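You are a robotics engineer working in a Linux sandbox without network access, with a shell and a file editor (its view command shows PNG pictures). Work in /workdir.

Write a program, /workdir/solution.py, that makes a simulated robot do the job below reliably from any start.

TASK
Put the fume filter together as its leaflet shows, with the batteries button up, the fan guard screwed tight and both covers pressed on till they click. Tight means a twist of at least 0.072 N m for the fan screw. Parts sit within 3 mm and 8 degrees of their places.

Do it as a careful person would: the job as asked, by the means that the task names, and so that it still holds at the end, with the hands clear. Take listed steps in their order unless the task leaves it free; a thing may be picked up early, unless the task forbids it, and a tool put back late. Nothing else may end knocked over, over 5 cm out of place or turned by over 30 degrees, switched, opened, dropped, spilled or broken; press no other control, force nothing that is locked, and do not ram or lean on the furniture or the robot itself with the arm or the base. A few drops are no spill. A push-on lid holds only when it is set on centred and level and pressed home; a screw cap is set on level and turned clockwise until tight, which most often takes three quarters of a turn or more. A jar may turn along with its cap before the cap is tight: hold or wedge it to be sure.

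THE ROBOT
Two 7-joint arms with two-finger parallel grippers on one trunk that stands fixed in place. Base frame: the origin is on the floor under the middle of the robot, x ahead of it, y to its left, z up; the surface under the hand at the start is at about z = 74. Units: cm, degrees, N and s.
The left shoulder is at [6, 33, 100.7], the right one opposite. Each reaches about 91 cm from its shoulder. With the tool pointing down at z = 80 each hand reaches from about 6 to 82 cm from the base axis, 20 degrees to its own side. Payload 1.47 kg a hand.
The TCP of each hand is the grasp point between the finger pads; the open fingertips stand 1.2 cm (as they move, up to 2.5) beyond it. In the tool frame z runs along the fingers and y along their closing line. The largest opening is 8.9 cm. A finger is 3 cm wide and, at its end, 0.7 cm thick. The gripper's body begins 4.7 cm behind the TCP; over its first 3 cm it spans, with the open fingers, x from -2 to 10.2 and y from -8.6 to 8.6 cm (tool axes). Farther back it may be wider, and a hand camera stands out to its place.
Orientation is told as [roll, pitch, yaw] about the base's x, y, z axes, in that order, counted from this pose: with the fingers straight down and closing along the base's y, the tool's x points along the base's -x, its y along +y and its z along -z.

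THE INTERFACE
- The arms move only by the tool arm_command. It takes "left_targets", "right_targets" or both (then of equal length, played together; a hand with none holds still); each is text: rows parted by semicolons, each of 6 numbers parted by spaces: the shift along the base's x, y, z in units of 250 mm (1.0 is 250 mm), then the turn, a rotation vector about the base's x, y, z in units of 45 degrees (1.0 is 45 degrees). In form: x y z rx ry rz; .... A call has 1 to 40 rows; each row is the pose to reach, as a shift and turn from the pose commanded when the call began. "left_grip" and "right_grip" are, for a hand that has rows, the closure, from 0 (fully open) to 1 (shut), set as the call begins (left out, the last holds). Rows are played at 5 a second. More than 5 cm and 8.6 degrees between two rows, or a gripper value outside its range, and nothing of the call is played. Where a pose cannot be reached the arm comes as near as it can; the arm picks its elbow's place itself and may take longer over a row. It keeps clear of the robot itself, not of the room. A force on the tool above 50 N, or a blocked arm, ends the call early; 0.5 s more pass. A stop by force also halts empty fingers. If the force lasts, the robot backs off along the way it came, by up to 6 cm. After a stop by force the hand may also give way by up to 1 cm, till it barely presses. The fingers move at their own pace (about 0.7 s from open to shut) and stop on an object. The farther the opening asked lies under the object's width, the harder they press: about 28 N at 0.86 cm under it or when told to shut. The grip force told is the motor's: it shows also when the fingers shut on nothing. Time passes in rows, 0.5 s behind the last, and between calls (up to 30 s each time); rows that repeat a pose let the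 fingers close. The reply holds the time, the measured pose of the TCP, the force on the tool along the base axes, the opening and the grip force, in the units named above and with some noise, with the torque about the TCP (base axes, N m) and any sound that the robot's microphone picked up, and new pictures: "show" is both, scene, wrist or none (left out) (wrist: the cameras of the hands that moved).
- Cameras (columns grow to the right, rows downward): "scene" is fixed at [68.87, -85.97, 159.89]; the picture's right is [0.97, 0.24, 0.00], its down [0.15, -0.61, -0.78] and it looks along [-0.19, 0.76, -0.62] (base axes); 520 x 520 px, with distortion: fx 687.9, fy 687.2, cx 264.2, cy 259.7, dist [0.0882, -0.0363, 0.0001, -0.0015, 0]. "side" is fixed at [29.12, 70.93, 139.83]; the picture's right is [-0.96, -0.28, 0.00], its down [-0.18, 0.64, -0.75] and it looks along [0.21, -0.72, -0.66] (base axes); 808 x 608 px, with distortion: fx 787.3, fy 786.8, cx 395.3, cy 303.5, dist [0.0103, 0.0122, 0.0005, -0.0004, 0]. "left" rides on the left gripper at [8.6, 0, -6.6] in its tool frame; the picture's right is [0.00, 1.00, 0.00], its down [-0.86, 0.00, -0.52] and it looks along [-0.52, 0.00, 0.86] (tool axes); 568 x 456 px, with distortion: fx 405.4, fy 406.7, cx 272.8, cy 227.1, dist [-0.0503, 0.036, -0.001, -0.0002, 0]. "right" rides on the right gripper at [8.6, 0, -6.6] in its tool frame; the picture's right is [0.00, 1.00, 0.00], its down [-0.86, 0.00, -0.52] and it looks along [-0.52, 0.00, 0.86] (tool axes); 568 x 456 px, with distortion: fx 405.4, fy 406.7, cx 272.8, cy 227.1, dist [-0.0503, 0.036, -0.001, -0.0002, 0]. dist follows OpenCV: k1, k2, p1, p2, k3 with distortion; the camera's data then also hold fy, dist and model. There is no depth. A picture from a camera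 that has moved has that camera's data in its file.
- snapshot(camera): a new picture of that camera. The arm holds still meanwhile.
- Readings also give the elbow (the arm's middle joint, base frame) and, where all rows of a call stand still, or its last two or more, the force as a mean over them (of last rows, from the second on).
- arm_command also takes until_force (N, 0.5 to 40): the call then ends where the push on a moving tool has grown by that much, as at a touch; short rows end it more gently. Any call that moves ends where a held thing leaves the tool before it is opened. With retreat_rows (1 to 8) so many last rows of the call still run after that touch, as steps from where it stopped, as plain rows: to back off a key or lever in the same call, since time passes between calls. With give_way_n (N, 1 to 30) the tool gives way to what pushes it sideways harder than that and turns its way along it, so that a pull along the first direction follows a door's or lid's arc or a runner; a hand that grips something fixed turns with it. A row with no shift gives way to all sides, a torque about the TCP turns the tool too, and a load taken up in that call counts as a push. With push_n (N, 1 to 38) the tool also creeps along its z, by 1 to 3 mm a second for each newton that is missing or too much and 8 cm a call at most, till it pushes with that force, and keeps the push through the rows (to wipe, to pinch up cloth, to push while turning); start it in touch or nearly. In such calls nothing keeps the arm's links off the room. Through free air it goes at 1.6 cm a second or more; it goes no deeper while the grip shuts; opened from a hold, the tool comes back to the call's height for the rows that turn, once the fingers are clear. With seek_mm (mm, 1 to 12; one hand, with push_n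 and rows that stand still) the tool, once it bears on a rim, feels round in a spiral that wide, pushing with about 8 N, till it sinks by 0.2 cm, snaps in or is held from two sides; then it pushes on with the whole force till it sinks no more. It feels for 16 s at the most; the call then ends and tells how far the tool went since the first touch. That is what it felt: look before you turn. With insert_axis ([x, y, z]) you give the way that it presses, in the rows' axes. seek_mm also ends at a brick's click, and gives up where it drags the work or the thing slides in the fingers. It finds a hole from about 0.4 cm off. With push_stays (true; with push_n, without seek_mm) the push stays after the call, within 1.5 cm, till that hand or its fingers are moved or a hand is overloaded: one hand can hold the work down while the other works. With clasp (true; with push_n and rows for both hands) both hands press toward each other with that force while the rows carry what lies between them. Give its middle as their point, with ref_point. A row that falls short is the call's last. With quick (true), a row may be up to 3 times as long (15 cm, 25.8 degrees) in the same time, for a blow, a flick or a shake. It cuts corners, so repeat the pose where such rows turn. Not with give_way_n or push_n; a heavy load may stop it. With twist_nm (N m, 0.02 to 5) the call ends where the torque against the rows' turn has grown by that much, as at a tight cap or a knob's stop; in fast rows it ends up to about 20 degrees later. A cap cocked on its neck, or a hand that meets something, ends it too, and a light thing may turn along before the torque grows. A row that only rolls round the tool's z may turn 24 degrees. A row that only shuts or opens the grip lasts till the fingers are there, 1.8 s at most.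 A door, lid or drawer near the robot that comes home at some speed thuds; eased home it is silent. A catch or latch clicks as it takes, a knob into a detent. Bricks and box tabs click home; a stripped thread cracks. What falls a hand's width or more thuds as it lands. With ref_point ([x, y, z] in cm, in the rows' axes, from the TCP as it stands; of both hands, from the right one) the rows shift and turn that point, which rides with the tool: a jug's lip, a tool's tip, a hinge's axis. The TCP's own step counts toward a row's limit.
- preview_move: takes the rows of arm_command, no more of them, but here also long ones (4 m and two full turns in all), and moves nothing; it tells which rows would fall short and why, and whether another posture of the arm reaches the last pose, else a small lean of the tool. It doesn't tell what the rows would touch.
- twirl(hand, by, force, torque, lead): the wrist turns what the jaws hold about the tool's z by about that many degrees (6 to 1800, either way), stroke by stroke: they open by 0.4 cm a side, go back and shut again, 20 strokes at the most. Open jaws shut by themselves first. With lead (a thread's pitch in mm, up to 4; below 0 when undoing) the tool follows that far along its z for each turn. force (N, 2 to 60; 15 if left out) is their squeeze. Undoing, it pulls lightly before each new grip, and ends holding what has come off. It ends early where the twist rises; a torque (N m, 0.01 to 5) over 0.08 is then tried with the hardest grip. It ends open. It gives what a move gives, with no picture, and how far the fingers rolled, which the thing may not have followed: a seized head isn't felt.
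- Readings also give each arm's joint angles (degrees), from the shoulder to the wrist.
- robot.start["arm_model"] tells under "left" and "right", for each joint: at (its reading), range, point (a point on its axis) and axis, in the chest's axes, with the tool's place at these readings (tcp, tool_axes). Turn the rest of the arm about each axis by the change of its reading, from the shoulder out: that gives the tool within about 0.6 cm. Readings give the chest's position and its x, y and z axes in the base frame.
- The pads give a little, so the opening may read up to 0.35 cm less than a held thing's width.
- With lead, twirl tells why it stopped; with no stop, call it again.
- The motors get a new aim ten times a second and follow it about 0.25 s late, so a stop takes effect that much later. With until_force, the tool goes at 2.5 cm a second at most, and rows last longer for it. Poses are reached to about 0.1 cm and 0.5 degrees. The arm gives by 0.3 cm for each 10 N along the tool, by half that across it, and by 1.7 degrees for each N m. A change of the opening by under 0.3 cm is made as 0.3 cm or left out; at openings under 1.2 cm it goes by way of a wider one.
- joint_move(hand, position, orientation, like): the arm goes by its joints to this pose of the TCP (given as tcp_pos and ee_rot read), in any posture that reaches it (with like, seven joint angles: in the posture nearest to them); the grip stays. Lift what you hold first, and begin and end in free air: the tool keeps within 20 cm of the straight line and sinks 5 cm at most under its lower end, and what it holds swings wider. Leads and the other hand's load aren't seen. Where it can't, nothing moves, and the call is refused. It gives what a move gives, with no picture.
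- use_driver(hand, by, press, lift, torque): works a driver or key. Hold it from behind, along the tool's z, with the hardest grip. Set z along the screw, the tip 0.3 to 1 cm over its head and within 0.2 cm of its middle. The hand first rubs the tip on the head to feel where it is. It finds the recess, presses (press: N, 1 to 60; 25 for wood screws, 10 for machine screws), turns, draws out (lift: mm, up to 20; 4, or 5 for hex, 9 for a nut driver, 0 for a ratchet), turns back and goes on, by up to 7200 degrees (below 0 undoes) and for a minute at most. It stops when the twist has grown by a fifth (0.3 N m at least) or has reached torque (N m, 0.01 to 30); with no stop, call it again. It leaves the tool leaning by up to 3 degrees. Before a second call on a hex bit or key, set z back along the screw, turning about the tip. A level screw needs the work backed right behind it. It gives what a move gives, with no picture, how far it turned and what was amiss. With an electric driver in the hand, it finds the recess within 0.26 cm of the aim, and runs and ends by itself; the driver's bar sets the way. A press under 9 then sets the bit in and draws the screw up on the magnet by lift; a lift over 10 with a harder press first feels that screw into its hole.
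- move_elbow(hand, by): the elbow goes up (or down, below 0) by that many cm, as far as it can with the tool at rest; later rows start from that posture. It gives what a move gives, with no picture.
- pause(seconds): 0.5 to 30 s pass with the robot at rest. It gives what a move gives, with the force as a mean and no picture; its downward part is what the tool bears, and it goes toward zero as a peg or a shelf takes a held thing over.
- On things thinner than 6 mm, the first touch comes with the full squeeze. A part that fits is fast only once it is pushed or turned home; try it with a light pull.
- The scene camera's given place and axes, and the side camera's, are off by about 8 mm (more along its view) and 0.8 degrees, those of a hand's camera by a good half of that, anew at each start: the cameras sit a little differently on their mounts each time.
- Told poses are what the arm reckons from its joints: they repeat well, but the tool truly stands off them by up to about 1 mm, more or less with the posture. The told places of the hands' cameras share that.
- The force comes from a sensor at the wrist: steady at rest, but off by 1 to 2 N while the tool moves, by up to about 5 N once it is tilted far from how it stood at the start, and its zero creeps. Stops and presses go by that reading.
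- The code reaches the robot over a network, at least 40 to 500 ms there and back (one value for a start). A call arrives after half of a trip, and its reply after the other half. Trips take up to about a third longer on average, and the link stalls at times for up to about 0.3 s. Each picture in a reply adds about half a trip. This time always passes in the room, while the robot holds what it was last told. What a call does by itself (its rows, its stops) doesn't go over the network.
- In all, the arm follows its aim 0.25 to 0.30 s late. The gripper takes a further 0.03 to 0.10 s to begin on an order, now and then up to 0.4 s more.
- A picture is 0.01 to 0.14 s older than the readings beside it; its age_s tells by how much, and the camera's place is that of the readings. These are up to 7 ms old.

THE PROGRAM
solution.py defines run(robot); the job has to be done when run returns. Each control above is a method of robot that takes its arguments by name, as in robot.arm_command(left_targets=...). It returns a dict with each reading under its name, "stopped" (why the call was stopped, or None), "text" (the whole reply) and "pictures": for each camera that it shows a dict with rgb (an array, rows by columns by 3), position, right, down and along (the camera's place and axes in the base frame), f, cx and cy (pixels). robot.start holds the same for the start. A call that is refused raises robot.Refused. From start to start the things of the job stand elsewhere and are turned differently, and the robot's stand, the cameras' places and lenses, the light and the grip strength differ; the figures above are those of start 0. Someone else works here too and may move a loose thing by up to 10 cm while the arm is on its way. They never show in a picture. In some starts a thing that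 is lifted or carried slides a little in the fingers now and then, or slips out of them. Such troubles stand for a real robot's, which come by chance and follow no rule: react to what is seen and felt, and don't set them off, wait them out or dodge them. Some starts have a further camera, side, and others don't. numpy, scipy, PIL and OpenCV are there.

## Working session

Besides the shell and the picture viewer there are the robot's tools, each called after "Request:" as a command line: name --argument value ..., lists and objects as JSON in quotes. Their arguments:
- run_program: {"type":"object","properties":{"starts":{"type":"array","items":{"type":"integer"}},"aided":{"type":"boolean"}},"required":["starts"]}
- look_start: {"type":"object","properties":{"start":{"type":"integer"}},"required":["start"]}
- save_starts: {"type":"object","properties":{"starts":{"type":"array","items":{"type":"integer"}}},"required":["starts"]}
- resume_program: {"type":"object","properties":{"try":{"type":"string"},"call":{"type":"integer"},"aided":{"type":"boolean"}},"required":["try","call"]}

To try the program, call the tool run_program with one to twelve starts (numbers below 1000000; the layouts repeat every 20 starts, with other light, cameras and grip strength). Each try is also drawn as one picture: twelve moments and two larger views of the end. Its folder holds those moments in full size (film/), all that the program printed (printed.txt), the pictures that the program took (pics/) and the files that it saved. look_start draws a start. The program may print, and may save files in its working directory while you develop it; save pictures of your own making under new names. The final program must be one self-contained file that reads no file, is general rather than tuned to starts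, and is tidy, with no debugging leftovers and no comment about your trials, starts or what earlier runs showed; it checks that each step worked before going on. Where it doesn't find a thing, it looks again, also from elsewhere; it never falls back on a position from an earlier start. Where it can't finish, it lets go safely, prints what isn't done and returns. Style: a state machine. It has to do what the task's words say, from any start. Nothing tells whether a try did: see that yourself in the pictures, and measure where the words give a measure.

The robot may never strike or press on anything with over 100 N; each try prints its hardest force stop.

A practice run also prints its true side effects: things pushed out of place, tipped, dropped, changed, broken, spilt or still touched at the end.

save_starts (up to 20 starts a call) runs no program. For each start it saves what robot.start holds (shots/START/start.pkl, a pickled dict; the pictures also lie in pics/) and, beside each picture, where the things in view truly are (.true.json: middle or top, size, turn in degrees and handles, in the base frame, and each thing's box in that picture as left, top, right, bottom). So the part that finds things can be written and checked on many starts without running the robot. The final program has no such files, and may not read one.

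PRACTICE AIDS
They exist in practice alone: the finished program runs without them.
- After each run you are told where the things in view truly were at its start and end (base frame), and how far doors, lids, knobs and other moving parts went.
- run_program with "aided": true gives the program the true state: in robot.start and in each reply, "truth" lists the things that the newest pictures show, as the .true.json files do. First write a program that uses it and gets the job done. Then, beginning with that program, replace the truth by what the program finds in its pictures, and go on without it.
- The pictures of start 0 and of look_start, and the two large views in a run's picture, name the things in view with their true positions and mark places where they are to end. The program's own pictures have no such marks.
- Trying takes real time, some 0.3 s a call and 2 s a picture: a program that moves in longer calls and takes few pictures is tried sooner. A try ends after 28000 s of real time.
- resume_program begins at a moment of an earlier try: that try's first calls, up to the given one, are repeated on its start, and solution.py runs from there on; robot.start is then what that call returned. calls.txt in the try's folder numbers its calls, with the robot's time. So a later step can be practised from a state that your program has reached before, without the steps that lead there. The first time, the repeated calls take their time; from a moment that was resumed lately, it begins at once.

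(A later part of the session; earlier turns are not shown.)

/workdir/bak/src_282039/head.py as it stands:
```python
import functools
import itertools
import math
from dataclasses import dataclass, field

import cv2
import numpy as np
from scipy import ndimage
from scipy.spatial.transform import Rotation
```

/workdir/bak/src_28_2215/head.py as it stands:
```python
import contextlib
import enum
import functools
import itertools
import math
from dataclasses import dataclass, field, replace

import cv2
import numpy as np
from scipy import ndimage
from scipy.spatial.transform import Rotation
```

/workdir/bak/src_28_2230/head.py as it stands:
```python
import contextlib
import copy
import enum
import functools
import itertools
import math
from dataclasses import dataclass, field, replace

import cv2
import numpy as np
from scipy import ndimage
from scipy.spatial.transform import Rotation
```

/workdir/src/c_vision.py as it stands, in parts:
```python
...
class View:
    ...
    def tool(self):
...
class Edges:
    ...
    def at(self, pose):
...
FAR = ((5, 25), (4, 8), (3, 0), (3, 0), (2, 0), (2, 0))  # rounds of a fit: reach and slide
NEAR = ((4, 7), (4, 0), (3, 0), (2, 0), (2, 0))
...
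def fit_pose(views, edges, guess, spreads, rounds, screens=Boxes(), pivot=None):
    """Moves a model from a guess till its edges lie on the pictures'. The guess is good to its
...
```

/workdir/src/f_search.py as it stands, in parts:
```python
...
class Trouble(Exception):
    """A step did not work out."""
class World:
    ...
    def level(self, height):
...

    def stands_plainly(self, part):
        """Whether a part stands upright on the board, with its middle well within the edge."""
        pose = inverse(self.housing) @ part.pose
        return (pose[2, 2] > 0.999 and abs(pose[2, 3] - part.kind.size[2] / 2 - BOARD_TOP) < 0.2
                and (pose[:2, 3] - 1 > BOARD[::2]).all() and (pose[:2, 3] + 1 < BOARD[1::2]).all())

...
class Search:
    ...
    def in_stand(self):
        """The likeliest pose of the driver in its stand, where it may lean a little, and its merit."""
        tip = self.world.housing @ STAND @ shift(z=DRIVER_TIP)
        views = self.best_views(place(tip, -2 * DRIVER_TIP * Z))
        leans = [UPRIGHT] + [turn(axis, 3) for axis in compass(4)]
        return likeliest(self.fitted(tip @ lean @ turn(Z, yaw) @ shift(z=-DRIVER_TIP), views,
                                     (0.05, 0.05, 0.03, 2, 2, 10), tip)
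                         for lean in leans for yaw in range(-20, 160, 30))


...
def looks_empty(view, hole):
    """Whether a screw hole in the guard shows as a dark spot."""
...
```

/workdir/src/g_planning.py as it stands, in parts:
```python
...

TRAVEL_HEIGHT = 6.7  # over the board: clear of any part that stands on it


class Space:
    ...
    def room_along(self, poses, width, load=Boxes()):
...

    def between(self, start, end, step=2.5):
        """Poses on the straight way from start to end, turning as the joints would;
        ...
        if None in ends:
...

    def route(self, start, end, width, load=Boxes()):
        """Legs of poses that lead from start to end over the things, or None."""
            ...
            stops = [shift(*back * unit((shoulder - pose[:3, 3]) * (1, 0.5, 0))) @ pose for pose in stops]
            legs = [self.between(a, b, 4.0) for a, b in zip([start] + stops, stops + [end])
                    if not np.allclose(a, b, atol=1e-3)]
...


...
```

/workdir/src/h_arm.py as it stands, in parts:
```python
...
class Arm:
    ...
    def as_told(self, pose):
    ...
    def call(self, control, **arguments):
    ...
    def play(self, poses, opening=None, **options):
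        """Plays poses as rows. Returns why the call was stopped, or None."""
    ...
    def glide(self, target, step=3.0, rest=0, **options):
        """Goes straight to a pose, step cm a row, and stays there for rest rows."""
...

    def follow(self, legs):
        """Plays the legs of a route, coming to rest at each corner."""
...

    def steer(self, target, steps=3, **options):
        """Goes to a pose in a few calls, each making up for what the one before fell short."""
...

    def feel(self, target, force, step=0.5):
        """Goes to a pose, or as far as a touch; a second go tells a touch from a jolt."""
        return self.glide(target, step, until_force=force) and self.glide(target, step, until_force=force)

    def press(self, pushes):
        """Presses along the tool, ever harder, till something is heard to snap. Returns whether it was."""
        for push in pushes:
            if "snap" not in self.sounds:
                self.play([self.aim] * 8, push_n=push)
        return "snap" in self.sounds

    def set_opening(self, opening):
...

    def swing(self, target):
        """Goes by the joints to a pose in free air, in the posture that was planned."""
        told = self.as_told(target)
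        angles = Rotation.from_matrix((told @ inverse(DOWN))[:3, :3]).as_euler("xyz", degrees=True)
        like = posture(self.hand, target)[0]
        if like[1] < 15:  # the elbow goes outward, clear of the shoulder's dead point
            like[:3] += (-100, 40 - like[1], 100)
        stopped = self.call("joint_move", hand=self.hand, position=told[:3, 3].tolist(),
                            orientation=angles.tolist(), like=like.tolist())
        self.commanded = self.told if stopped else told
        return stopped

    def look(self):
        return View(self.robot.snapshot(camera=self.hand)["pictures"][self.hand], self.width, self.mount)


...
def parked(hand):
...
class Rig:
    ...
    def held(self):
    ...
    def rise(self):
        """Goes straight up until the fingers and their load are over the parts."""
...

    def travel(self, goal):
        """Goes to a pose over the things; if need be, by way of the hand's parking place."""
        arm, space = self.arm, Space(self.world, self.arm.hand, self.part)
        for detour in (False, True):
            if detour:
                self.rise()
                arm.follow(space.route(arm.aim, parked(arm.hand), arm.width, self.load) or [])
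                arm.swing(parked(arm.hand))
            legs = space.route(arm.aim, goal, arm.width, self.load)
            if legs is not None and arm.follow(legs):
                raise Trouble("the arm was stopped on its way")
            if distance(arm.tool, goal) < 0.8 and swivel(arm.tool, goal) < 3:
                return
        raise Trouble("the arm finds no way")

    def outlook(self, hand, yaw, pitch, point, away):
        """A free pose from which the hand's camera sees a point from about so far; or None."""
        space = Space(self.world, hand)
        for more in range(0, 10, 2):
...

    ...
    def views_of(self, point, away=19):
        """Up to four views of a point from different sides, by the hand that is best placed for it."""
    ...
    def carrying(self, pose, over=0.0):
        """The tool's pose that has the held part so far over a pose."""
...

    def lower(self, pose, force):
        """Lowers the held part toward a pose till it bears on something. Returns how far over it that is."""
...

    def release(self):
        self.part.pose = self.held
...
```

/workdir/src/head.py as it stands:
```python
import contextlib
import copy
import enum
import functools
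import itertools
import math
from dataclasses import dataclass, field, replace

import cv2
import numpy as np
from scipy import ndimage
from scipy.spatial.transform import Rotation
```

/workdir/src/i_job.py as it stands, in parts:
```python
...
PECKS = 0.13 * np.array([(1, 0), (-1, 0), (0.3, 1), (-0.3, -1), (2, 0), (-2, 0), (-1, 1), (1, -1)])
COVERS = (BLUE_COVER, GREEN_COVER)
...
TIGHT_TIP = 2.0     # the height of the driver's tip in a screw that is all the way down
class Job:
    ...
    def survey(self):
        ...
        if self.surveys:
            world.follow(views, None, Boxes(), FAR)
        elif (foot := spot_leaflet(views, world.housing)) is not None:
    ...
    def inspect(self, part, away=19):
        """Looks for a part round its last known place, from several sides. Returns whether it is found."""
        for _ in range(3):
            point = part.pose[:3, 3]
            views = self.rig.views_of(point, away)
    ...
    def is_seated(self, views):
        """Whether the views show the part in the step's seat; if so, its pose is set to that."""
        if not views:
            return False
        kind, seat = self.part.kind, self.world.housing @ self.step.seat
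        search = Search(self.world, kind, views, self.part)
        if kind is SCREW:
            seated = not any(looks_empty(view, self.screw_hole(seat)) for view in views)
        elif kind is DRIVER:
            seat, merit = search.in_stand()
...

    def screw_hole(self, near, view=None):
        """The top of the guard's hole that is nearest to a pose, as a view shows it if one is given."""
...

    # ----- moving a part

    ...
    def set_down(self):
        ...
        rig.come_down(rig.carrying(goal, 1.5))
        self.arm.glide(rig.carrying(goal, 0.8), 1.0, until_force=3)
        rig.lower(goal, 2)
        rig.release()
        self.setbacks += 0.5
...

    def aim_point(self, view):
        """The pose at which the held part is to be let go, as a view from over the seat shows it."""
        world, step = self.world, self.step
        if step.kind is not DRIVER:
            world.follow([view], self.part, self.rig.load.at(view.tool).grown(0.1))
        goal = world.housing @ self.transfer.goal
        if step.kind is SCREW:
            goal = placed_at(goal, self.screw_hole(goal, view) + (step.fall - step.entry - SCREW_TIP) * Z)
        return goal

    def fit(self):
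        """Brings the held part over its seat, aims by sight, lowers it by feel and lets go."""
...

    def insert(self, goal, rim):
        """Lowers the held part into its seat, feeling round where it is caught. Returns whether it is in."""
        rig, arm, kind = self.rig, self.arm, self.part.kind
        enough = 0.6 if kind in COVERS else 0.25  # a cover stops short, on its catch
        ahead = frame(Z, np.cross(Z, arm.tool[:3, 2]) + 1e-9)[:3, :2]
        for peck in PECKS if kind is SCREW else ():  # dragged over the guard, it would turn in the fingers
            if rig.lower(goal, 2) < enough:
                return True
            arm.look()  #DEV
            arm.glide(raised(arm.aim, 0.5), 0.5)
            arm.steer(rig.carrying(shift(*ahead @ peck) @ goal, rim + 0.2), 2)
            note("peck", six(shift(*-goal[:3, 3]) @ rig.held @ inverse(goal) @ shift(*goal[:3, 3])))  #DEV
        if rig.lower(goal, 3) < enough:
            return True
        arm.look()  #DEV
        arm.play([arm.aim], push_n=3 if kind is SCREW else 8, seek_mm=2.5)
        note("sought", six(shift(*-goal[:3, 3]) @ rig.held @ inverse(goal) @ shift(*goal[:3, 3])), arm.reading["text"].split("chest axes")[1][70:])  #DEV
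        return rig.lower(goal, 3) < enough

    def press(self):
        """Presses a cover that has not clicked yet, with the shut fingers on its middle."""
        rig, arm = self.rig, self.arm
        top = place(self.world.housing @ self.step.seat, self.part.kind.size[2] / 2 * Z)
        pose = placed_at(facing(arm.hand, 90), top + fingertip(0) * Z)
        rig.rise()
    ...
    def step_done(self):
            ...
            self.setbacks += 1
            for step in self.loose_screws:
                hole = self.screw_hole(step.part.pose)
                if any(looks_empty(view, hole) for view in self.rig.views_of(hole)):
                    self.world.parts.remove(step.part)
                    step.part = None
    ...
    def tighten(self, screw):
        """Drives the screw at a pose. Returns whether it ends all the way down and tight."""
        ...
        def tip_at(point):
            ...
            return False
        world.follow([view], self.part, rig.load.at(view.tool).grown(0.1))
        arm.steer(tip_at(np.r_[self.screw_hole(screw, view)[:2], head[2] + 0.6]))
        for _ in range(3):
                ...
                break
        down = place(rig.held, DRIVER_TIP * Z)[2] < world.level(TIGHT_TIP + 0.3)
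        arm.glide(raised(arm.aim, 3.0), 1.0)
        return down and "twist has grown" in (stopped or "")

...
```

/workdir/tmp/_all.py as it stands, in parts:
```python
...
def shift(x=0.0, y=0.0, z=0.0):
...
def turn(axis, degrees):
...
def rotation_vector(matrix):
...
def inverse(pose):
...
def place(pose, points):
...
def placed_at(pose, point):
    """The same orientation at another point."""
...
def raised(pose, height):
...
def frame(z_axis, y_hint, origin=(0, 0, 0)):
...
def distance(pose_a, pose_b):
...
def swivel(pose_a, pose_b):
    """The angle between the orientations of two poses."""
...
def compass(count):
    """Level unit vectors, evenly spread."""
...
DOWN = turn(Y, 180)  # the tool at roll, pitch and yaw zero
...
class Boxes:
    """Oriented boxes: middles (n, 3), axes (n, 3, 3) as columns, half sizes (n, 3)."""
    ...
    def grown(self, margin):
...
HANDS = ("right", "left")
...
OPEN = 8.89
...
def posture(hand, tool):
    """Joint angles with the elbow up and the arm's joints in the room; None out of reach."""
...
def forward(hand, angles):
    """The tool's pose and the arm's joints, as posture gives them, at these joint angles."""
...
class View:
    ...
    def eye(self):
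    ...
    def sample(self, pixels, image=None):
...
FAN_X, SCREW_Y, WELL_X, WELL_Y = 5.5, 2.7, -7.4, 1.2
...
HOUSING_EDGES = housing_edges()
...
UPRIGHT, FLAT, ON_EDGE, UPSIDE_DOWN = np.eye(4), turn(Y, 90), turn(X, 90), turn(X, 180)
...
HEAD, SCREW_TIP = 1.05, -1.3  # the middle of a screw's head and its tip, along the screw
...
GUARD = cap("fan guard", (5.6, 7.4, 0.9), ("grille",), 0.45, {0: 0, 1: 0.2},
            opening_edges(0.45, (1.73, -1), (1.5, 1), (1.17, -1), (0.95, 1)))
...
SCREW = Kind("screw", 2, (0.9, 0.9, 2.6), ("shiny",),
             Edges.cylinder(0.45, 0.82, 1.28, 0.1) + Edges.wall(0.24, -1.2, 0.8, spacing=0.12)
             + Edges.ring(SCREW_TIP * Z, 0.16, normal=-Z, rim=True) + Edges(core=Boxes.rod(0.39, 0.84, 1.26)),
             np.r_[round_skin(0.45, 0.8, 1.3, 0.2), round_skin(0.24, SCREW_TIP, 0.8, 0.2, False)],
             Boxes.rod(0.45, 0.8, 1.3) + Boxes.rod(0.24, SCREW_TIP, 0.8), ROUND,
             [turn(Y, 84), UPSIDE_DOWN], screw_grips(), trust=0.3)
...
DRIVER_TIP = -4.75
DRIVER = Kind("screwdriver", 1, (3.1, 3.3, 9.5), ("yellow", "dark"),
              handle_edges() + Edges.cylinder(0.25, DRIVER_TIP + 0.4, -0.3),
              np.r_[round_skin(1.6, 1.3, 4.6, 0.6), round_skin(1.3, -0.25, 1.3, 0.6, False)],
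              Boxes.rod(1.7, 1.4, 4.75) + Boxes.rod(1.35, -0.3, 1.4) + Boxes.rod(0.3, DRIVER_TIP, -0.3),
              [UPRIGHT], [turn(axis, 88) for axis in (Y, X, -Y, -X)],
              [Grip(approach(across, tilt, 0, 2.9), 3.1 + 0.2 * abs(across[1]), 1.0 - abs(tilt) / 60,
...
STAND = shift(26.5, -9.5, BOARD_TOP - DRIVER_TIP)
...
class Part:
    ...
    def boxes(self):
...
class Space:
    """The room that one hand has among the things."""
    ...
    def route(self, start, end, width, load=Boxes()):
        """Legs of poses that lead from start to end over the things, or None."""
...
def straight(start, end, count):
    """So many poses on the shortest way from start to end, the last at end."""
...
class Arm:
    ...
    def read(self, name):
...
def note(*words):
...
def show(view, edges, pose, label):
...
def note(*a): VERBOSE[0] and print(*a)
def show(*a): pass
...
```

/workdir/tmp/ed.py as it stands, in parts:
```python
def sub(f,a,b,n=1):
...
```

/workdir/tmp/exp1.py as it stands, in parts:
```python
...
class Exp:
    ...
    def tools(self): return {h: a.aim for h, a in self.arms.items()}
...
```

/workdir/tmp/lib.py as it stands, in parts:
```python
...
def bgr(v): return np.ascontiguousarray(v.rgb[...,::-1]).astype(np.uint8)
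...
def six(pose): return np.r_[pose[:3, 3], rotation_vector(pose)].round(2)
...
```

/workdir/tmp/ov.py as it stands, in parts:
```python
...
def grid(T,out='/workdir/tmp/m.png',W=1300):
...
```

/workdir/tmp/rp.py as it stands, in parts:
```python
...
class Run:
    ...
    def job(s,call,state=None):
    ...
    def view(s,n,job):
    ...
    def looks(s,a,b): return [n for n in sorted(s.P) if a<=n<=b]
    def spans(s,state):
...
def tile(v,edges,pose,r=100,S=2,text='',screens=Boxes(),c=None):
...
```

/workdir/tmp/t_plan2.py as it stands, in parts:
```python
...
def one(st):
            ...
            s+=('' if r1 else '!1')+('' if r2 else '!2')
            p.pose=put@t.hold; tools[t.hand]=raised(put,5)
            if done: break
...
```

```bash
cd /workdir/tmp && cat > dls.py <<'EOF'
from lib import *
import re
LIM=np.array([[-176,176],[-115,118],[-176,176],[12,172],[-176,176],[5,175],[-176,176]])
def err(h,q,T):
    P=forward(h,q)[0]; return np.r_[(T[:3,3]-P[:3,3])/100,np.radians(rotation_vector(T@inverse(P)))]
def jac(h,q):
    P=forward(h,q)[0]; J=[]
    for i in range(7):
        d=q.copy(); d[i]+=.01; Q=forward(h,d)[0]
        J.append(np.r_[(Q[:3,3]-P[:3,3])/100,np.radians(rotation_vector(Q@inverse(P)))]/np.radians(.01))
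    return np.array(J).T
def track(h,q,poses,W=np.ones(7)):
    q=np.array(q,float); out=[]; last=forward(h,q)[0]
    for T in poses:
        for S in straight(last,T,2):
            for _ in range(2):
                J=jac(h,q)*W; q=q+np.degrees(W*(J.T@np.linalg.solve(J@J.T+1e-5*np.eye(6),err(h,q,S))))
        last=T; out.append(q.copy())
    return np.array(out)
def told(p,r):
    P=shift(*p); P[:3,:3]=Rotation.from_euler('xyz',r,degrees=True).as_matrix(); return P@DOWN
if __name__=='__main__':
    from rp import Run
    R=Run('023_start33'); job=R.job(94); w=job.world; prev=None
    for l in R.lines:
        m=re.match(r'  #(\d+) t=\S+ r (\w+) n=(\d+) (\{.*?\}) p=(\[.*?\]) r=(\[.*?\]) .* j=(\[.*?\])',l)
        if not m: continue
        n=int(m.group(1)); T=told(eval(m.group(5)),eval(m.group(6))); q=np.array(eval(m.group(7)),float)
        if prev and m.group(2)=='arm_comma' and int(m.group(3))>=5 and n<104:
            legs=Space(w,'right').route(prev[0],T,OPEN) or [straight(prev[0],T,10)]
            print(n,'fk err',distance(forward('right',q)[0],T).__round__(1),'true',q.astype(int),'sim',track('right',prev[1],sum(legs,[]))[-1].round().astype(int))
        prev=(T,q)
EOF
OMP_NUM_THREADS=1 timeout 300 python3 dls.py
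```

```text
7 fk err 0.2 true [-20  32  59 101  -2  44 -58] sim [-20  33  60 101  -2  44 -58]
9 fk err 0.4 true [   7   48   52   77  -38   73 -120] sim [   6   49   53   77  -39   74 -119]
11 fk err 0.4 true [ 16  47  37  72 -28  70 -36] sim [ 17  47  36  72 -27  70 -37]
13 fk err 0.5 true [-19  42  57 106 -11  34 -56] sim [-19  42  56 106 -10  34 -57]
15 fk err 0.6 true [ 29  30  16  93 -24  49  58] sim [ 28  30  18  93 -25  49  58]
17 fk err 0.2 true [ 36  39   4  77  -3  64 130] sim [ 36  39   4  76  -3  64 131]
19 fk err 0.4 true [  20  -55  -36  136  -29   93 -124] sim [  22  -56  -37  135  -30   94 -123]
45 fk err 0.9 true [ 48  31 -30  92  52  60 -94] sim [ 50  31 -32  92  54  60 -95]
47 fk err 1.0 true [  40   24  -35  102   50   65 -107] sim [  40   23  -35  102   50   64 -107]
49 fk err 1.2 true [  30   24  -40  102   48   74 -120] sim [  29   23  -40  102   48   73 -119]
51 fk err 0.2 true [  34  -16  -38  141   26   56 -108] sim [  37  -17  -41  141   25   56 -108]
53 fk err 0.6 true [ 44 -12 -26 140  35  46 -96] sim [ 44 -12 -26 141  35  45 -96]
55 fk err 0.6 true [ 52   1 -16 130  43  38 -86] sim [ 53   1 -17 130  43  39 -86]
57 fk err 0.3 true [  17  -53  -34  136  -27   92 -126] sim [  15  -52  -34  136  -26   91 -128]
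78 fk err 0.7 true [  42   39  -30   86   21   60 -173] sim [  43   40  -31   86   22   60 -174]
80 fk err 0.2 true [ 51  48 -45  80  35  66 -89] sim [ 51  48 -45  80  35  66 -89]
82 fk err 0.5 true [  17   42  -26   91   70   77 -130] sim [  17   42  -27   91   71   78 -130]
84 fk err 0.5 true [ 65  47 -57  95  45  53  -6] sim [ 65  47 -57  95  45  53  -6]
86 fk err 0.3 true [ 131   41 -172  138    5   83 -164] sim [ 137   40 -176  138    2   83 -160]
97 fk err 0.3 true [ 159  -29 -122  110  -29   57  -75] sim [ 158  -29 -121  110  -30   58  -75]
99 fk err 0.6 true [ 162  -35 -126  112  -36   51  -70] sim [ 163  -34 -128  112  -35   51  -71]
```

```bash
cd /workdir/tmp && cat > t_post.py <<'EOF'
from dls import *
from rp import Run
from multiprocessing import Pool
TH=float(sys.argv[1])
def project(h,like,T):
    return track(h,like,[T,T,T])[-1]
def one(name):
    R=Run(name); w=R.job(100).world; w.parts=[]; out=[]
    for h in HANDS:
        prev=None; worst=[]; devs=[]; n_set=0; n_tr=0; lim=0
        for l in R.lines:
            m=re.match(r'  #(\d+) t=\S+ '+h[0]+r' (\w+) n=(\d+) (\{.*?\}) p=(\[.*?\]) r=(\[.*?\]) .* j=(\[.*?\])',l)
            if not m or int(m.group(1))>330: continue
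            T=told(eval(m.group(5)),eval(m.group(6))); nom=posture(h,T)
            if nom is None: continue
            if prev is None or m.group(2)!='arm_comma': prev=T; q=nom[0].copy(); continue
            if distance(prev,T)<1 and swivel(prev,T)<5: continue
            long=int(m.group(3))>=5 and m.group(4)=='{}'
            if long:
                n_tr+=1
                if abs(q[2])>TH:
                    goal=posture(h,prev)[0]; n_set+=1
                    P=[forward(h,q+s*(goal-q))[0] for s in np.linspace(0,1,9)]
                    devs.append((max(distance(p,P[0]) for p in P),min(p[2,3]-P[0][2,3] for p in P))); q=goal.copy()
            legs=(long and Space(w,h).route(prev,T,2)) or [straight(prev,T,3)]
            Q=track(h,q,sum(legs,[])); q=Q[-1]; worst.append(np.abs(Q[:,2]).max()); lim+=((Q<LIM[:,0])|(Q>LIM[:,1])).any()
            if ((Q<LIM[:,0])|(Q>LIM[:,1])).any(): print(name,h,m.group(1),Q.min(0).round(),Q.max(0).round(),nom[0].round())
            prev=T
        devs=np.array(devs or [(0,0)])
        out.append(f'{name} {h[0]} travels {n_tr} settles {n_set} maxj3 {np.sort(worst)[-3:].round()} lim {lim} dev {np.sort(devs[:,0])[-3:].round(1)} sink {devs[:,1].min():.1f}')
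    return '\n'.join(out)
with Pool(2,maxtasksperchild=1) as p:
    for l in p.imap(one,['022_start0','022_start4','022_start9','022_start13','023_start20','023_start24','023_start33']): print(l,flush=True)
EOF
OMP_NUM_THREADS=1 timeout 560 python3 t_post.py 20
```

```text
022_start0 r travels 42 settles 9 maxj3 [61. 67. 72.] lim 0 dev [3.2 3.4 4.3] sink -2.9
022_start0 l travels 39 settles 8 maxj3 [41. 42. 68.] lim 0 dev [1.  2.  2.2] sink -1.6
022_start4 r travels 51 settles 16 maxj3 [40. 40. 54.] lim 0 dev [2.2 3.6 5.3] sink -4.9
022_start4 l travels 52 settles 8 maxj3 [29. 30. 32.] lim 0 dev [0.8 0.8 0.9] sink -0.9
022_start9 left 285 [ -57. -116.   75.   86.   54.  106.   88.] [ -55. -111.   80.   93.   58.  110.   88.] [ 71.  44.   0.  95. -35.  88. 153.]
022_start9 left 292 [ -54. -116.   78.   94.   57.  104.   83.] [ -52. -116.   79.   97.   58.  106.   87.] [ 72.  39.   0.  99. -37.  88. 151.]
022_start9 r travels 45 settles 15 maxj3 [127. 129. 129.] lim 0 dev [ 5.3  8.1 60.4] sink -2.2
022_start9 l travels 54 settles 20 maxj3 [ 99. 106. 108.] lim 2 dev [ 6.3 22.5 46.1] sink -0.7
022_start13 left 301 [ -85.  -97.   30.   68.   40.    4. -103.] [-29. -46.  99. 160.  55.  61.  74.] [ 59.  62.   0.  58. -64.  74. 116.]
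022_start13 left 317 [ -83.  -97.   29.   71.   41.   -1. -104.] [-29. -40. 100. 160.  62.  58.  71.] [ 59.  60.   0.  62. -65.  72. 117.]
022_start13 r travels 50 settles 21 maxj3 [131. 132. 133.] lim 0 dev [ 4.3  6.3 55.6] sink -1.6
022_start13 l travels 54 settles 19 maxj3 [ 89.  99. 100.] lim 2 dev [ 3.2 72.7 76.8] sink -2.9
023_start20 r travels 51 settles 17 maxj3 [42. 52. 55.] lim 0 dev [2.3 3.  4.2] sink -2.1
023_start20 l travels 82 settles 24 maxj3 [41. 45. 46.] lim 0 dev [2.  2.3 5.6] sink -1.8
023_start24 r travels 25 settles 5 maxj3 [38. 39. 39.] lim 0 dev [1.6 2.9 3.5] sink -1.5
023_start24 l travels 39 settles 6 maxj3 [44. 44. 44.] lim 0 dev [0.8 0.9 2.7] sink -2.5
023_start33 r travels 70 settles 22 maxj3 [74. 75. 90.] lim 0 dev [4.4 4.5 6.9] sink -6.0
023_start33 l travels 29 settles 6 maxj3 [34. 35. 39.] lim 0 dev [0.6 0.7 1.1] sink -1.0
```

```bash
cd /workdir && cat tmp/ed.py && cat src/c_vision.py | sed -n 215,348p
```

```text
def sub(f,a,b,n=1):
    p='/workdir/src/'+f; s=open(p).read(); assert s.count(a)>=1,(f,a); open(p,'w').write(s.replace(a,b,n))
def between(f,a,z,b):
    """replace from the start of a up to (not including) z"""
    p='/workdir/src/'+f; s=open(p).read(); i=s.index(a); j=s.index(z,i+1) if z else len(s); open(p,'w').write(s[:i]+b+s[j:])
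        return edges


def box_skin(size, spacing=0.55):
    """Patches of a box's surface: their middles, and normals as long as their areas."""
    patches = []
    for axis, side in itertools.product(range(3), (-1, 1)):
        counts = [1 if k == axis else max(2, round(size[k] / spacing)) for k in range(3)]
        steps = [[side / 2] if k == axis else (np.arange(n) + 0.5) / n - 0.5 for k, n in enumerate(counts)]
        normal = side * np.eye(3)[axis] * np.prod(size) / size[axis] / np.prod(counts)
        patches += [(np.multiply(step, size), normal) for step in itertools.product(*steps)]
    return np.array(patches)


def round_skin(radius, low, high, spacing=0.45, ends=True):
    """Patches of a cylinder about the z axis, as box_skin gives them."""
    count, outs = max(2, round((high - low) / spacing)), compass(12)
    patches = [(radius * out + z * Z, out * math.pi * radius * (high - low) / (6 * count))
               for z in low + (np.arange(count) + 0.5) * (high - low) / count for out in outs]
    return np.array(patches + [(0.7 * radius * out + z * Z, side * Z * math.pi * radius ** 2 / 6)
                               for z, side in ((low, -1), (high, 1)) for out in outs[::2] if ends])


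@dataclass
class Marks:
    """Edge points of a model and where they were found in one view."""
    view: View
    points: np.ndarray
    pixels: np.ndarray
    normals: np.ndarray
    weights: np.ndarray

    def errors(self, pose, camera=None):
        """How far the model's points lie off the edges found, in pixels."""
        off = self.view.project(place(pose, self.points), camera) - self.pixels
        return (off * self.normals).sum(1)

    def support(self, pose, tolerance=0.9):
        """How many of the model's points have an edge right there."""
        return float(self.weights @ (np.abs(self.errors(pose)) < tolerance))


def edge_strength(slope, darker):
    """The strength of colour slopes; zero where they darken toward the wrong side."""
    return np.sqrt((slope ** 2).mean(-1)) * (slope.sum(-1) * darker[:, None] <= 0)


def best_slide(view, pixels, normals, darker, slide):
    """The shift of up to slide pixels that lays the whole model best on the picture's edges."""
    steps = np.linspace(-slide, slide, 2 * math.ceil(slide / 1.5) + 1)
    shifts = np.stack(np.meshgrid(steps, steps), -1).reshape(-1, 2)
    some = slice(None, None, 1 + len(pixels) // 160)
    spots, normals = pixels[some, None] + shifts, normals[some, None]
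    slope = (view.sample(spots + 1.2 * normals, view.soft)
             - view.sample(spots - 1.2 * normals, view.soft)) / 2.4
    strength = edge_strength(slope, darker[some])
    merit = (strength / (strength + 3)).mean(0) * (1 - 0.04 * (shifts ** 2).sum(1) / slide ** 2)
    return shifts[merit.argmax()]


def find_marks(view, edges, pose, reach, screens, slide=0):
    """Looks across each visible edge of a model, up to reach pixels, for the picture's edge."""
    seen = edges.at(pose)
    pixels = view.project(seen.points)
    keep = seen.facing(view.eye) & view.inside(pixels)
    keep[keep] = ~screens.hide(view.eye, seen.points[keep])
    if not keep.any():
        return Marks(view, np.zeros((0, 3)), np.zeros((0, 2)), np.zeros((0, 2)), np.zeros(0))
    points, pixels = seen.points[keep], pixels[keep]
    ways = unit(view.project(points + 0.01 * seen.ways[keep]) - pixels)
    normals = ways[:, ::-1] * (1, -1)
    darker = np.sign(((view.project(points + 0.01 * seen.dark[keep]) - pixels) * normals).sum(1))
    if slide:
        pixels = pixels + best_slide(view, pixels, normals, darker, slide)
    steps = np.arange(-reach - 3, reach + 3.01, 0.5)
    across = pixels[:, None] + steps[None, :, None] * normals[:, None]
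    profile = sum(view.sample(across + beside * ways[:, None]) for beside in (-2, -0.7, 0.7, 2)) / 4
    strength = edge_strength(2 * ndimage.gaussian_filter1d(profile, 1.6, axis=1, order=1), darker)
    peaks = (strength >= np.roll(strength, 1, 1)) & (strength > np.roll(strength, -1, 1))
    merit = np.sqrt(strength) * np.exp(-0.8 * (steps / reach) ** 2) * peaks * (np.abs(steps) <= reach)
    best, each = np.clip(merit.argmax(1), 1, len(steps) - 2), np.arange(len(points))
    before, top, after = (strength[each, best + k] for k in (-1, 0, 1))
    offset = steps[best] + 0.25 * np.clip((after - before) / (2 * top - before - after + 1e-6), -1, 1)
    weights = np.clip((top - 0.6) / 2.5, 0, 1) * (merit[each, best] > 0)
    return Marks(view, edges.points[keep], pixels + offset[:, None] * normals, normals, weights)


def robust_solve(errors_of, weights, spreads, scale, prior=None, rounds=3):
    """Gauss-Newton for small steps that make the errors (pixels) least, with outliers
    beyond about scale left out. Each step is drawn to -prior as if known to its spread."""
    spreads = np.asarray(spreads, float)
    prior = np.zeros(len(spreads)) if prior is None else prior
    errors = errors_of(np.zeros(len(spreads)))
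    slopes = np.column_stack([(errors_of(1e-3 * way) - errors) / 1e-3 for way in np.eye(len(spreads))])
    step = np.zeros(len(spreads))
    for _ in range(rounds):
        trust = weights / (1 + ((errors + slopes @ step) / scale) ** 2) ** 2
        step = np.linalg.solve(slopes.T * trust @ slopes + np.diag(spreads ** -2.0),
                               -slopes.T * trust @ errors - prior / spreads ** 2)
    return step


FAR = ((5, 25), (4, 8), (3, 0), (3, 0), (2, 0), (2, 0))  # rounds of a fit: reach and slide
NEAR = ((4, 7), (4, 0), (3, 0), (2, 0), (2, 0))


@dataclass
class Fit:
    pose: np.ndarray
    marks: list

    @property
    def count(self):
        return sum(len(marks.points) for marks in self.marks)

    @property
    def share(self):
        """The share of the model's visible edges that the pictures bear out."""
        return sum(marks.support(self.pose) for marks in self.marks) / max(self.count, 12)


def fit_pose(views, edges, guess, spreads, rounds, screens=Boxes(), pivot=None):
    """Moves a model from a guess till its edges lie on the pictures'. The guess is good to its
    spreads along and about the axes of pivot: by default the base's axes at the model's middle."""
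    pivot = shift(*guess[:3, 3]) if pivot is None else pivot
    local, step = inverse(pivot) @ guess, np.zeros(6)
    for reach, slide in rounds:
        marks = [find_marks(view, edges, pivot @ nudge(step) @ local, reach, screens + view.fingers(), slide)
                 for view in views]
        step = step + robust_solve(
            lambda more: np.concatenate([m.errors(pivot @ nudge(step + more) @ local) for m in marks]),
            np.concatenate([m.weights for m in marks]), spreads, 30 if slide else reach / 2.5, step)
    return Fit(pivot @ nudge(step) @ local, marks)
```

```bash
cd /workdir/tmp && python3 - <<'EOF'
from ed import *
between('g_planning.py','    def between(self, start, end, step=2.5):','    def route(','''    def arc(self, start, end, count):
        """So many poses on the tool's way from start to end when the joints turn evenly."""
        first, last = (posture(self.hand, pose)[0] for pose in (start, end))
        return [forward(self.hand, first + share * (last - first))[0] for share in np.arange(1, count + 1) / count]

    def between(self, start, end):
        """Poses on the straight way from start to end, turning as the joints would;
        None where the arm cannot follow them."""
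        if any(posture(self.hand, pose) is None for pose in (start, end)):
            return None
        count = math.ceil(max(distance(start, end) / CARRYING_STEP, 1e-6))
        while True:
            poses = [placed_at(turned, shifted[:3, 3]) for turned, shifted
                     in zip(self.arc(start, end, count)[:-1], straight(start, end, count))] + [end]
            swing = max(swivel(a, b) for a, b in zip([start] + poses, poses))
            if swing < 8:
                break
            count = math.ceil(count * swing / 7.5)
        postures = [posture(self.hand, pose) for pose in [start] + poses]
        if any(reached is None for reached in postures):
            return None
        return poses if np.abs(np.diff([angles for angles, _ in postures], axis=0)).max() < 30 else None

    def swings(self, start, leg, width):
        """As few poses of a leg as will do when the joints swing from each to the next."""
        arc, half = self.arc(start, leg[-1], len(leg)), len(leg) // 2
        if not half or (min(pose[2, 3] for pose in arc) > min(start[2, 3], leg[-1][2, 3]) - 0.8
                        and max(map(distance, arc, leg)) < 14
                        and self.room_along(arc, width) > 0.7 * self.room_along(leg, width)):
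            return leg[-1:]
        return self.swings(start, leg[:half], width) + self.swings(leg[half - 1], leg[half:], width)

''')
sub('g_planning.py','self.between(a, b, 4.0)','self.between(a, b)')
sub('g_planning.py','stands on it\n','stands on it\nCARRYING_STEP = 3.0  # from one row to the next\n')

between('h_arm.py','    def feel(self','    def press(','''    def feel(self, target, force, step=0.5):
        """Goes to a pose, or as far as a touch: a stop past which a further go does not get."""
        for go in range(4):
            before = self.tool
            if not self.glide(target, step, until_force=force):
                return False
            if go and distance(before, self.tool) < 0.1:
                break
        return True

''')
between('h_arm.py','    def swing(self','    def look(','''    def swing(self, target):
        """Goes by the joints to a pose in free air. Unlike rows, this ends in the posture that was planned."""
        told = self.as_told(target)
        angles = Rotation.from_matrix((told @ inverse(DOWN))[:3, :3]).as_euler("xyz", degrees=True)
        stopped = self.call("joint_move", hand=self.hand, position=told[:3, 3].tolist(),
                            orientation=angles.tolist(), like=posture(self.hand, target)[0].tolist())
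        self.commanded = self.told if stopped else told
        return stopped

''')
between('h_arm.py','    def travel(self','    def outlook(','''    def travel(self, goal):
        """Goes to a pose over the things: with a load on a straight way, else by the joints."""
        arm, space = self.arm, Space(self.world, self.arm.hand, self.part)
        legs = space.route(arm.aim, goal, arm.width, self.load)
        if legs is None and not self.part:
            self.rise()
            arm.swing(parked(arm.hand))
            legs = space.route(arm.aim, goal, arm.width)
        if legs is None:
            raise Trouble("the arm finds no way")
        if self.part:
            stopped = arm.follow(legs)
        else:
            stopped = any(arm.swing(pose) for leg in legs for pose in space.swings(arm.aim, leg, arm.width))
        if stopped or distance(arm.tool, goal) > 0.8 or swivel(arm.tool, goal) > 3:
            raise Trouble("the arm was stopped on its way")

''')
between('h_arm.py','    def lower(self','    def release(','''    def lower(self, pose, force, rim=0.0, beyond=0.3):
        """Lowers the held part to a little beyond a pose, or till it bears on something; it creeps
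        past a rim that lies so far over the pose. Returns how far over the pose it ends."""
        for over, step in ((max(rim - 0.3, -beyond), 0.06), (-beyond, 0.3)):
            way = pose[2, 3] + over - self.held[2, 3]
            if way < -0.1 and self.arm.feel(raised(self.arm.aim, way), force, step):
                break
        note("lowered", six(shift(*-pose[:3, 3]) @ self.held @ inverse(pose) @ shift(*pose[:3, 3])))  #DEV
        return self.held[2, 3] - pose[2, 3]

''')

open('/workdir/src/c_vision.py','a').write('''
def refit(views, edges, guess, spreads, screens):
    """A fit near a guess; or one farther along the bench, where the views bear that out much better."""
    near = fit_pose(views, edges, guess, spreads, NEAR, screens)
    if near.share > 0.8:
        return near
    far = fit_pose(views, edges, guess, np.multiply(spreads, (5, 5, 1, 1, 1, 4)), FAR, screens)
    return far if far.share > max(0.7, near.share + 0.15) else near

''')
between('f_search.py','    def follow(self','    def stands_plainly','''    def slide(self, motion):
        """The board has moved, with all that is on it."""
        self.housing = motion @ self.housing
        for part in self.parts:
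            part.pose = motion @ part.pose

    def follow(self, views, without=None, screens=Boxes()):
        """Brings the board's place up to date from views of the housing."""
        screens = sum((part.boxes.grown(0.1) for part in self.parts if part is not without), screens)
        fit = refit(views, HOUSING_EDGES, self.housing, (0.15, 0.15, 1e-3, 1e-3, 1e-3, 0.25), screens)
        note("housing", six(inverse(self.housing) @ fit.pose), round(fit.share, 2), fit.count); show(views[-1], HOUSING_EDGES, fit.pose, "housing")  #DEV
        if fit.share > 0.6 and fit.count > 50:
            self.slide(fit.pose @ inverse(self.housing))

    def screw_hole(self, screw, views, screens=Boxes()):
        """The top of the guard's hole that is nearest to a pose, as the views show it.
        They also tell whether the board has moved."""
        guard = next(part for part in self.parts if part.kind is GUARD)
        fit = refit(views, GUARD.edges, guard.pose, (0.15, 0.15, 0.03, 0.2, 0.2, 1),
                    self.screens(guard) + screens)
        note("guard", six(inverse(guard.pose) @ fit.pose), round(fit.share, 2), fit.count); show(views[0], GUARD.edges, fit.pose, "guard")  #DEV
        pose = fit.pose if fit.share > 0.5 else guard.pose
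        if distance(pose, guard.pose) > 0.2:
            self.slide(shift(*(pose - guard.pose)[:2, 3]))
        holes = place(pose, [(0, side * SCREW_Y, GUARD.size[2] / 2) for side in (1, -1)])
        return min(holes, key=lambda hole: np.linalg.norm(hole - screw[:3, 3]))

    def lacks_screw(self, seat, views):
        """Whether one of the views shows that a screw's seat is empty."""
        return any(looks_empty(view, self.screw_hole(seat, [view])) for view in views)

''')
sub('f_search.py','''        leans = [UPRIGHT] + [turn(axis, 3) for axis in compass(4)]
''','''        if not views:
            return self.world.housing @ STAND, 0.0
        leans = [UPRIGHT] + [turn(axis, 3) for axis in compass(4)]
''')
sub('i_job.py','world.follow(views, None, Boxes(), FAR)','world.follow(views)')
sub('i_job.py','''            seated = not any(looks_empty(view, self.screw_hole(seat)) for view in views)
''','''            seated = not self.world.lacks_screw(seat, views)
            seat = self.world.housing @ self.step.seat
''')
between('i_job.py','    def screw_hole(self','    # ----- moving a part','')
between('i_job.py','    def aim_point(self','    def fit(self','''    def aim_point(self, view):
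        """The pose at which the held part is to be let go, as a view from over the seat shows it."""
        world, step, load = self.world, self.step, self.rig.load.at(view.tool).grown(0.1)
        if step.kind is not DRIVER:
            world.follow([view], self.part, load)
        goal = world.housing @ self.transfer.goal
        if step.kind is SCREW:
            goal = placed_at(goal, world.screw_hole(goal, [view], load) + (step.fall - step.entry - SCREW_TIP) * Z)
        return goal

''')
between('i_job.py','    def insert(self','    def press(self','''    def insert(self, goal, rim):
        """Lowers the held part into its seat, feeling round where it is caught. Returns whether it is in."""
        rig, arm, kind = self.rig, self.arm, self.part.kind
        enough = 0.6 if kind in COVERS else 0.3  # a cover stops short, on its catch

        def goes_in():
            return (rig.lower(goal, 2, rim, -0.1) if kind is SCREW else rig.lower(goal, 3, rim)) < enough

        ahead = frame(Z, np.cross(Z, arm.tool[:3, 2]) + 1e-9)[:3, :2]
        for peck in PECKS if kind is SCREW else ():  # dragged over the guard, it would turn in the fingers
            if goes_in():
                return True
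            arm.look()  #DEV
            arm.glide(raised(arm.aim, goal[2, 3] + rim + 0.4 - rig.held[2, 3]), 0.5)
            arm.steer(rig.carrying(shift(*ahead @ peck) @ goal, rim + 0.2), 2)
            note("peck", six(shift(*-goal[:3, 3]) @ rig.held @ inverse(goal) @ shift(*goal[:3, 3])))  #DEV
        if goes_in():
            return True
        arm.look()  #DEV
        arm.play([arm.aim], push_n=3 if kind is SCREW else 8, seek_mm=5 if kind is DRIVER else 2.5)
        note("sought", six(shift(*-goal[:3, 3]) @ rig.held @ inverse(goal) @ shift(*goal[:3, 3])), arm.reading["text"].split("chest axes")[1][70:])  #DEV
        return goes_in()

''')
sub('i_job.py','''                hole = self.screw_hole(step.part.pose)
                if any(looks_empty(view, hole) for view in self.rig.views_of(hole)):
''','''                if self.world.lacks_screw(step.part.pose, self.rig.views_of(step.part.pose[:3, 3])):
''')
sub('i_job.py','''        for step in self.loose_screws:
            step.tight = self.tighten(step.part.pose)
''','''        for step in 2 * self.loose_screws:
            step.tight = step.tight or self.tighten(step.part.pose)
''')
between('i_job.py','        world.follow([view], self.part, rig.load.at(view.tool).grown(0.1))\n        arm.steer(tip_at','        for _ in range(3):\n            stopped','''        hole = world.screw_hole(screw, [view], rig.load.at(view.tool).grown(0.1))
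        if looks_empty(view, hole):
            return False
        arm.steer(tip_at(np.r_[hole[:2], head[2] + 0.6]))
''')
sub('i_job.py','''        down = place(rig.held, DRIVER_TIP * Z)[2] < world.level(TIGHT_TIP + 0.3)
        arm.glide(raised(arm.aim, 3.0), 1.0)
''','''        down = abs(place(rig.held, DRIVER_TIP * Z)[2] - world.level(TIGHT_TIP)) < 0.3
        arm.glide(raised(arm.aim, 3.0), 1.0)
        arm.swing(tip_at(head + 3 * Z))
''')
sub('i_job.py','''        self.arm.glide(rig.carrying(goal, 0.8), 1.0, until_force=3)
        rig.lower(goal, 2)
''','''        self.arm.glide(rig.carrying(goal, 0.5), 0.5, until_force=3)
        rig.lower(goal, 2)
''')
EOF
tail -25 ../src/c_vision.py; head -20 lib.py; grep -h "twist has grown tip" ../runs/02[23]*/log.txt
```

```text
        return sum(marks.support(self.pose) for marks in self.marks) / max(self.count, 12)


def fit_pose(views, edges, guess, spreads, rounds, screens=Boxes(), pivot=None):
    """Moves a model from a guess till its edges lie on the pictures'. The guess is good to its
    spreads along and about the axes of pivot: by default the base's axes at the model's middle."""
    pivot = shift(*guess[:3, 3]) if pivot is None else pivot
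    local, step = inverse(pivot) @ guess, np.zeros(6)
    for reach, slide in rounds:
        marks = [find_marks(view, edges, pivot @ nudge(step) @ local, reach, screens + view.fingers(), slide)
                 for view in views]
        step = step + robust_solve(
            lambda more: np.concatenate([m.errors(pivot @ nudge(step + more) @ local) for m in marks]),
            np.concatenate([m.weights for m in marks]), spreads, 30 if slide else reach / 2.5, step)
    return Fit(pivot @ nudge(step) @ local, marks)


def refit(views, edges, guess, spreads, screens):
    """A fit near a guess; or one farther along the bench, where the views bear that out much better."""
    near = fit_pose(views, edges, guess, spreads, NEAR, screens)
    if near.share > 0.8:
        return near
    far = fit_pose(views, edges, guess, np.multiply(spreads, (5, 5, 1, 1, 1, 4)), FAR, screens)
    return far if far.share > max(0.7, near.share + 0.15) else near

import glob,sys,pickle,json,os
_src=''.join(open(f).read() for f in ['/workdir/src/head.py']+sorted(glob.glob('/workdir/src/[a-z]_*.py')))
_src+=open('/workdir/tmp/dev.py').read()+'\ndef note(*a): VERBOSE[0] and print(*a)\ndef show(*a): pass\nVERBOSE=[False]\n'
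open('/workdir/tmp/_all.py','w').write(_src)
from _all import *
from mont import mont
np.set_printoptions(precision=3,suppress=True,linewidth=200)
def tool_of(r,h):
    T=shift(*r[h+'_tcp_pos']); T[:3,:3]=Rotation.from_euler('xyz',r[h+'_ee_rot'],degrees=True).as_matrix()@DOWN[:3,:3]; return T
def bgr(v): return np.ascontiguousarray(v.rgb[...,::-1]).astype(np.uint8)
def load_views(run,mounts=None,width=OPEN):
    mounts=mounts if mounts is not None else {h:Mount() for h in HANDS}
    out=[]
    for f in sorted(glob.glob(f'/workdir/runs/{run}/pics/*.png'),key=lambda f:(int(os.path.basename(f).split('_')[0]),f)):
        n,h=os.path.basename(f)[:-4].split('_')
        if h not in HANDS or int(n)==0: continue
        p=json.load(open(f[:-4]+'.json')); p['rgb']=cv2.imread(f)[...,::-1]
        v=View(p,width,mounts[h]); v.hand=h; v.name=f'{n}{h[0]}'; out.append(v)
    return out
SHORT={'blue cartridge cover':'blue cover','carbon cartridge':'carbon','fan guard':'guard','fan screw':'screw','filter fan':'fan','fume filter housing':'H','fume filter parts board':'B','green battery':'battery','green battery cover':'green cover','stubby screwdriver':'driver','yellow dust filter':'yellow','fume filter leaflet':'L'}
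opped: the twist has grown tip [5.6  2.62 2.01]
opped: the twist has grown tip [ 5.65 -2.82  2.  ]
ped: the twist has grown tip [5.58 2.74 1.46]
opped: the twist has grown tip [ 6.11 -2.77  2.6 ]
```

```bash
cd /workdir/tmp && cat > t_hole.py <<'EOF'
from rp import *
import _all
def val(view,hole):
    inside, around = (view.sample(view.project(hole + points)[None], view.soft)[0].mean(1) for points in (np.r_[0.08 * compass(12), 0.2 * compass(12)], 0.55 * compass(24)))
    return np.percentile(inside, 85) / np.percentile(around, 60)
T=[]
for name in sys.argv[1:]:
    R=Run(name)
    for st in ('FIT','CHECK','DRIVE'):
        for a,b in R.spans(st):
            if a>400: continue
            job=R.job(a,st)
            if not job.step or job.step.kind.name not in ('screw','screwdriver') or (st=='FIT' and job.step.kind.name!='screw'): continue
            w=job.world
            for n in R.looks(a+1,b):
                v=R.view(n,job); o=[]
                for s in (1,-1):
                    h=w.screw_hole(w.housing@shift(FAN_X,s*SCREW_Y,1.3),[v]); o.append(val(v,h))
                    T.append(ov.tile(bgr(v),v.project(h+.3*compass(8)),v.project(h),30,1.7,f'{n} {o[-1]:.2f}')) if v.inside(v.project(h)) else 0
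ov.grid(T)
EOF
OMP_NUM_THREADS=1 timeout 400 python3 t_hole.py 023_start24 022_start9
```

```text
(no output)
```

View /workdir/tmp/m.png

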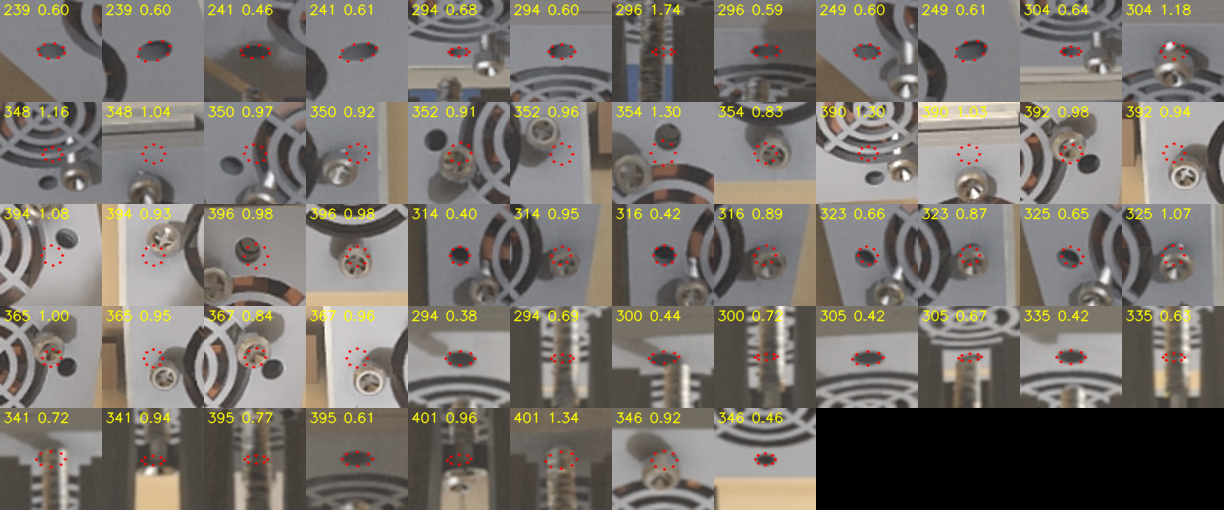

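```bash
cd /workdir/tmp && python3 - <<'EOF'
s=open('t_plan2.py').read()
s=s.replace('from lib import *','from dls import *')
s=s.replace("            p.pose=put@t.hold;","""            if r1:
                a=tools[t.hand]; n=0
                for leg in r1: n+=len(sp.swings(a,leg,t.opening)); a=leg[-1]
                s+=f'{n}'
            if r2:
                Q=track(t.hand,posture(t.hand,raised(t.take,3))[0],sum(r2,[])); m=np.abs(Q[:,2]).max()
                if m>45: s+=f'<j3 {m:.0f}>'
                if ((Q<LIM[:,0])|(Q>LIM[:,1])).any(): s+='LIM'+str(np.flatnonzero(((Q<LIM[:,0])|(Q>LIM[:,1])).any(0))+1)
            p.pose=put@t.hold;""")
open('t_plan3.py','w').write(s)
EOF
OMP_NUM_THREADS=1 timeout 560 python3 t_plan3.py
```

```text
0 bat:L1 bat:R1 yel:L1 car:L1 car:L1 fan:R1 fan:R1 scr:R1 scr:l(0)1L3[5s] blu:L1 gre:L1 8
1 bat:R2 bat:L2 yel:L1 car:L1 car:L1 fan:R1 fan:r(9)1L1 scr:l(0)1<j3 46>R4[4s] scr:r(51)1<j3 70>R2[4s] blu:R1 gre:L2 14
2 bat:L1 bat:L1 yel:L1 car:R2 car:R1 fan:R1 fan:R1 scr:r(0)1R3[5s] scr:l(0)1L3[4s] blu:R1 gre:L1 12
3 bat:R2 bat:R1 yel:L1 car:L1 car:L1 fan:L1 fan:R1 scr:l(0)1L3[4s] scr:R1 blu:R1 gre:L1 9
4 bat:L1 bat:L1 yel:L1 car:L1 car:L1 fan:L1 fan:R1 scr:R2 scr:l(51)2<j3 55>L2[4s] blu:L1 gre:L1 9
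5 bat:L1 bat:r(55)2L1 yel:L1 car:L1 car:L1 fan:R2 fan:R1 scr:r(0)1R3 scr:l(46)1R2 blu:R1 gre:L4 13
6 bat:R2 bat:R1 yel:L1 car:R1 car:L1 fan:L1 fan:R1 scr:l(0)1L3 scr:L2 blu:R1 gre:L1 7
7 bat:R1 bat:L2 yel:R1 car:L1 car:R1 fan:R1 fan:R1 scr:r(0)1L1[5s] scr:R3 blu:R1 gre:L1 9
8 bat:L1 bat:L1 yel:R2 car:L1 car:R1 fan:R1 fan:r(37)1L1[7s] scr:r(0)3R3 scr:R1 blu:L1 gre:R1 15
9 bat:L1 bat:R2 yel:L1 car:R1 car:R1 fan:L1 fan:R1 scr:r(0)1R3 scr:L2 blu:R1 gre:L1 7
12 bat:R2 bat:R1 yel:L1 car:R1 car:R1 fan:R1 fan:R1 scr:l(0)1L3[4s] scr:R1 blu:L1 gre:L1 9
13 bat:L1 bat:R1 yel:L1 car:R1 car:L1 fan:L1 fan:R1 scr:L1 scr:R1 blu:R1 gre:R1 5
14 bat:r(0)2L1[5s] bat:l(13)1<j3 75>l(45)2L1[11s] yel:L1 car:L1 car:R1 fan:R1 fan:R1 scr:R2 scr:L1 blu:L1 gre:l(7)1L2 20
15 bat:L1 bat:L1 yel:L1 car:R1 car:R1 fan:R1 fan:R1 scr:l(0)1L3 scr:l(24)1L3 blu:L1 gre:L1 10
16 bat:R2 bat:l(4)2R1 yel:L2 car:L1 car:R1 fan:R1 fan:R1 scr:l(0)1L3[5s] scr:l(0)1L3[5s] blu:L1 gre:r(48)1R2 17
17 bat:L1 bat:R2 yel:L1 car:l(0)1R1 car:R1 fan:R1 fan:r(7)1L1 scr:l(0)1L3[5s] scr:R3 blu:R1 gre:L1 14
18 bat:L1 bat:R2 yel:L1 car:R1 car:l(55)1R1 fan:R1 fan:R1 scr:L2 scr:l(0)1R2[4s] blu:R1 gre:R1 10
19 bat:L2 bat:L1 yel:L1 car:L1 car:L1 fan:L1 fan:r(11)1R2 scr:r(5)1R3[4s] scr:L2 blu:R1 gre:l(14)1R1 11
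```

```bash
cd /workdir && echo 'MOST_SETBACKS = 5' >> tmp/dev.py && python3 tmp/build.py dev && cp -r src bak/src_28_2400
```

```text
2414 lines
```

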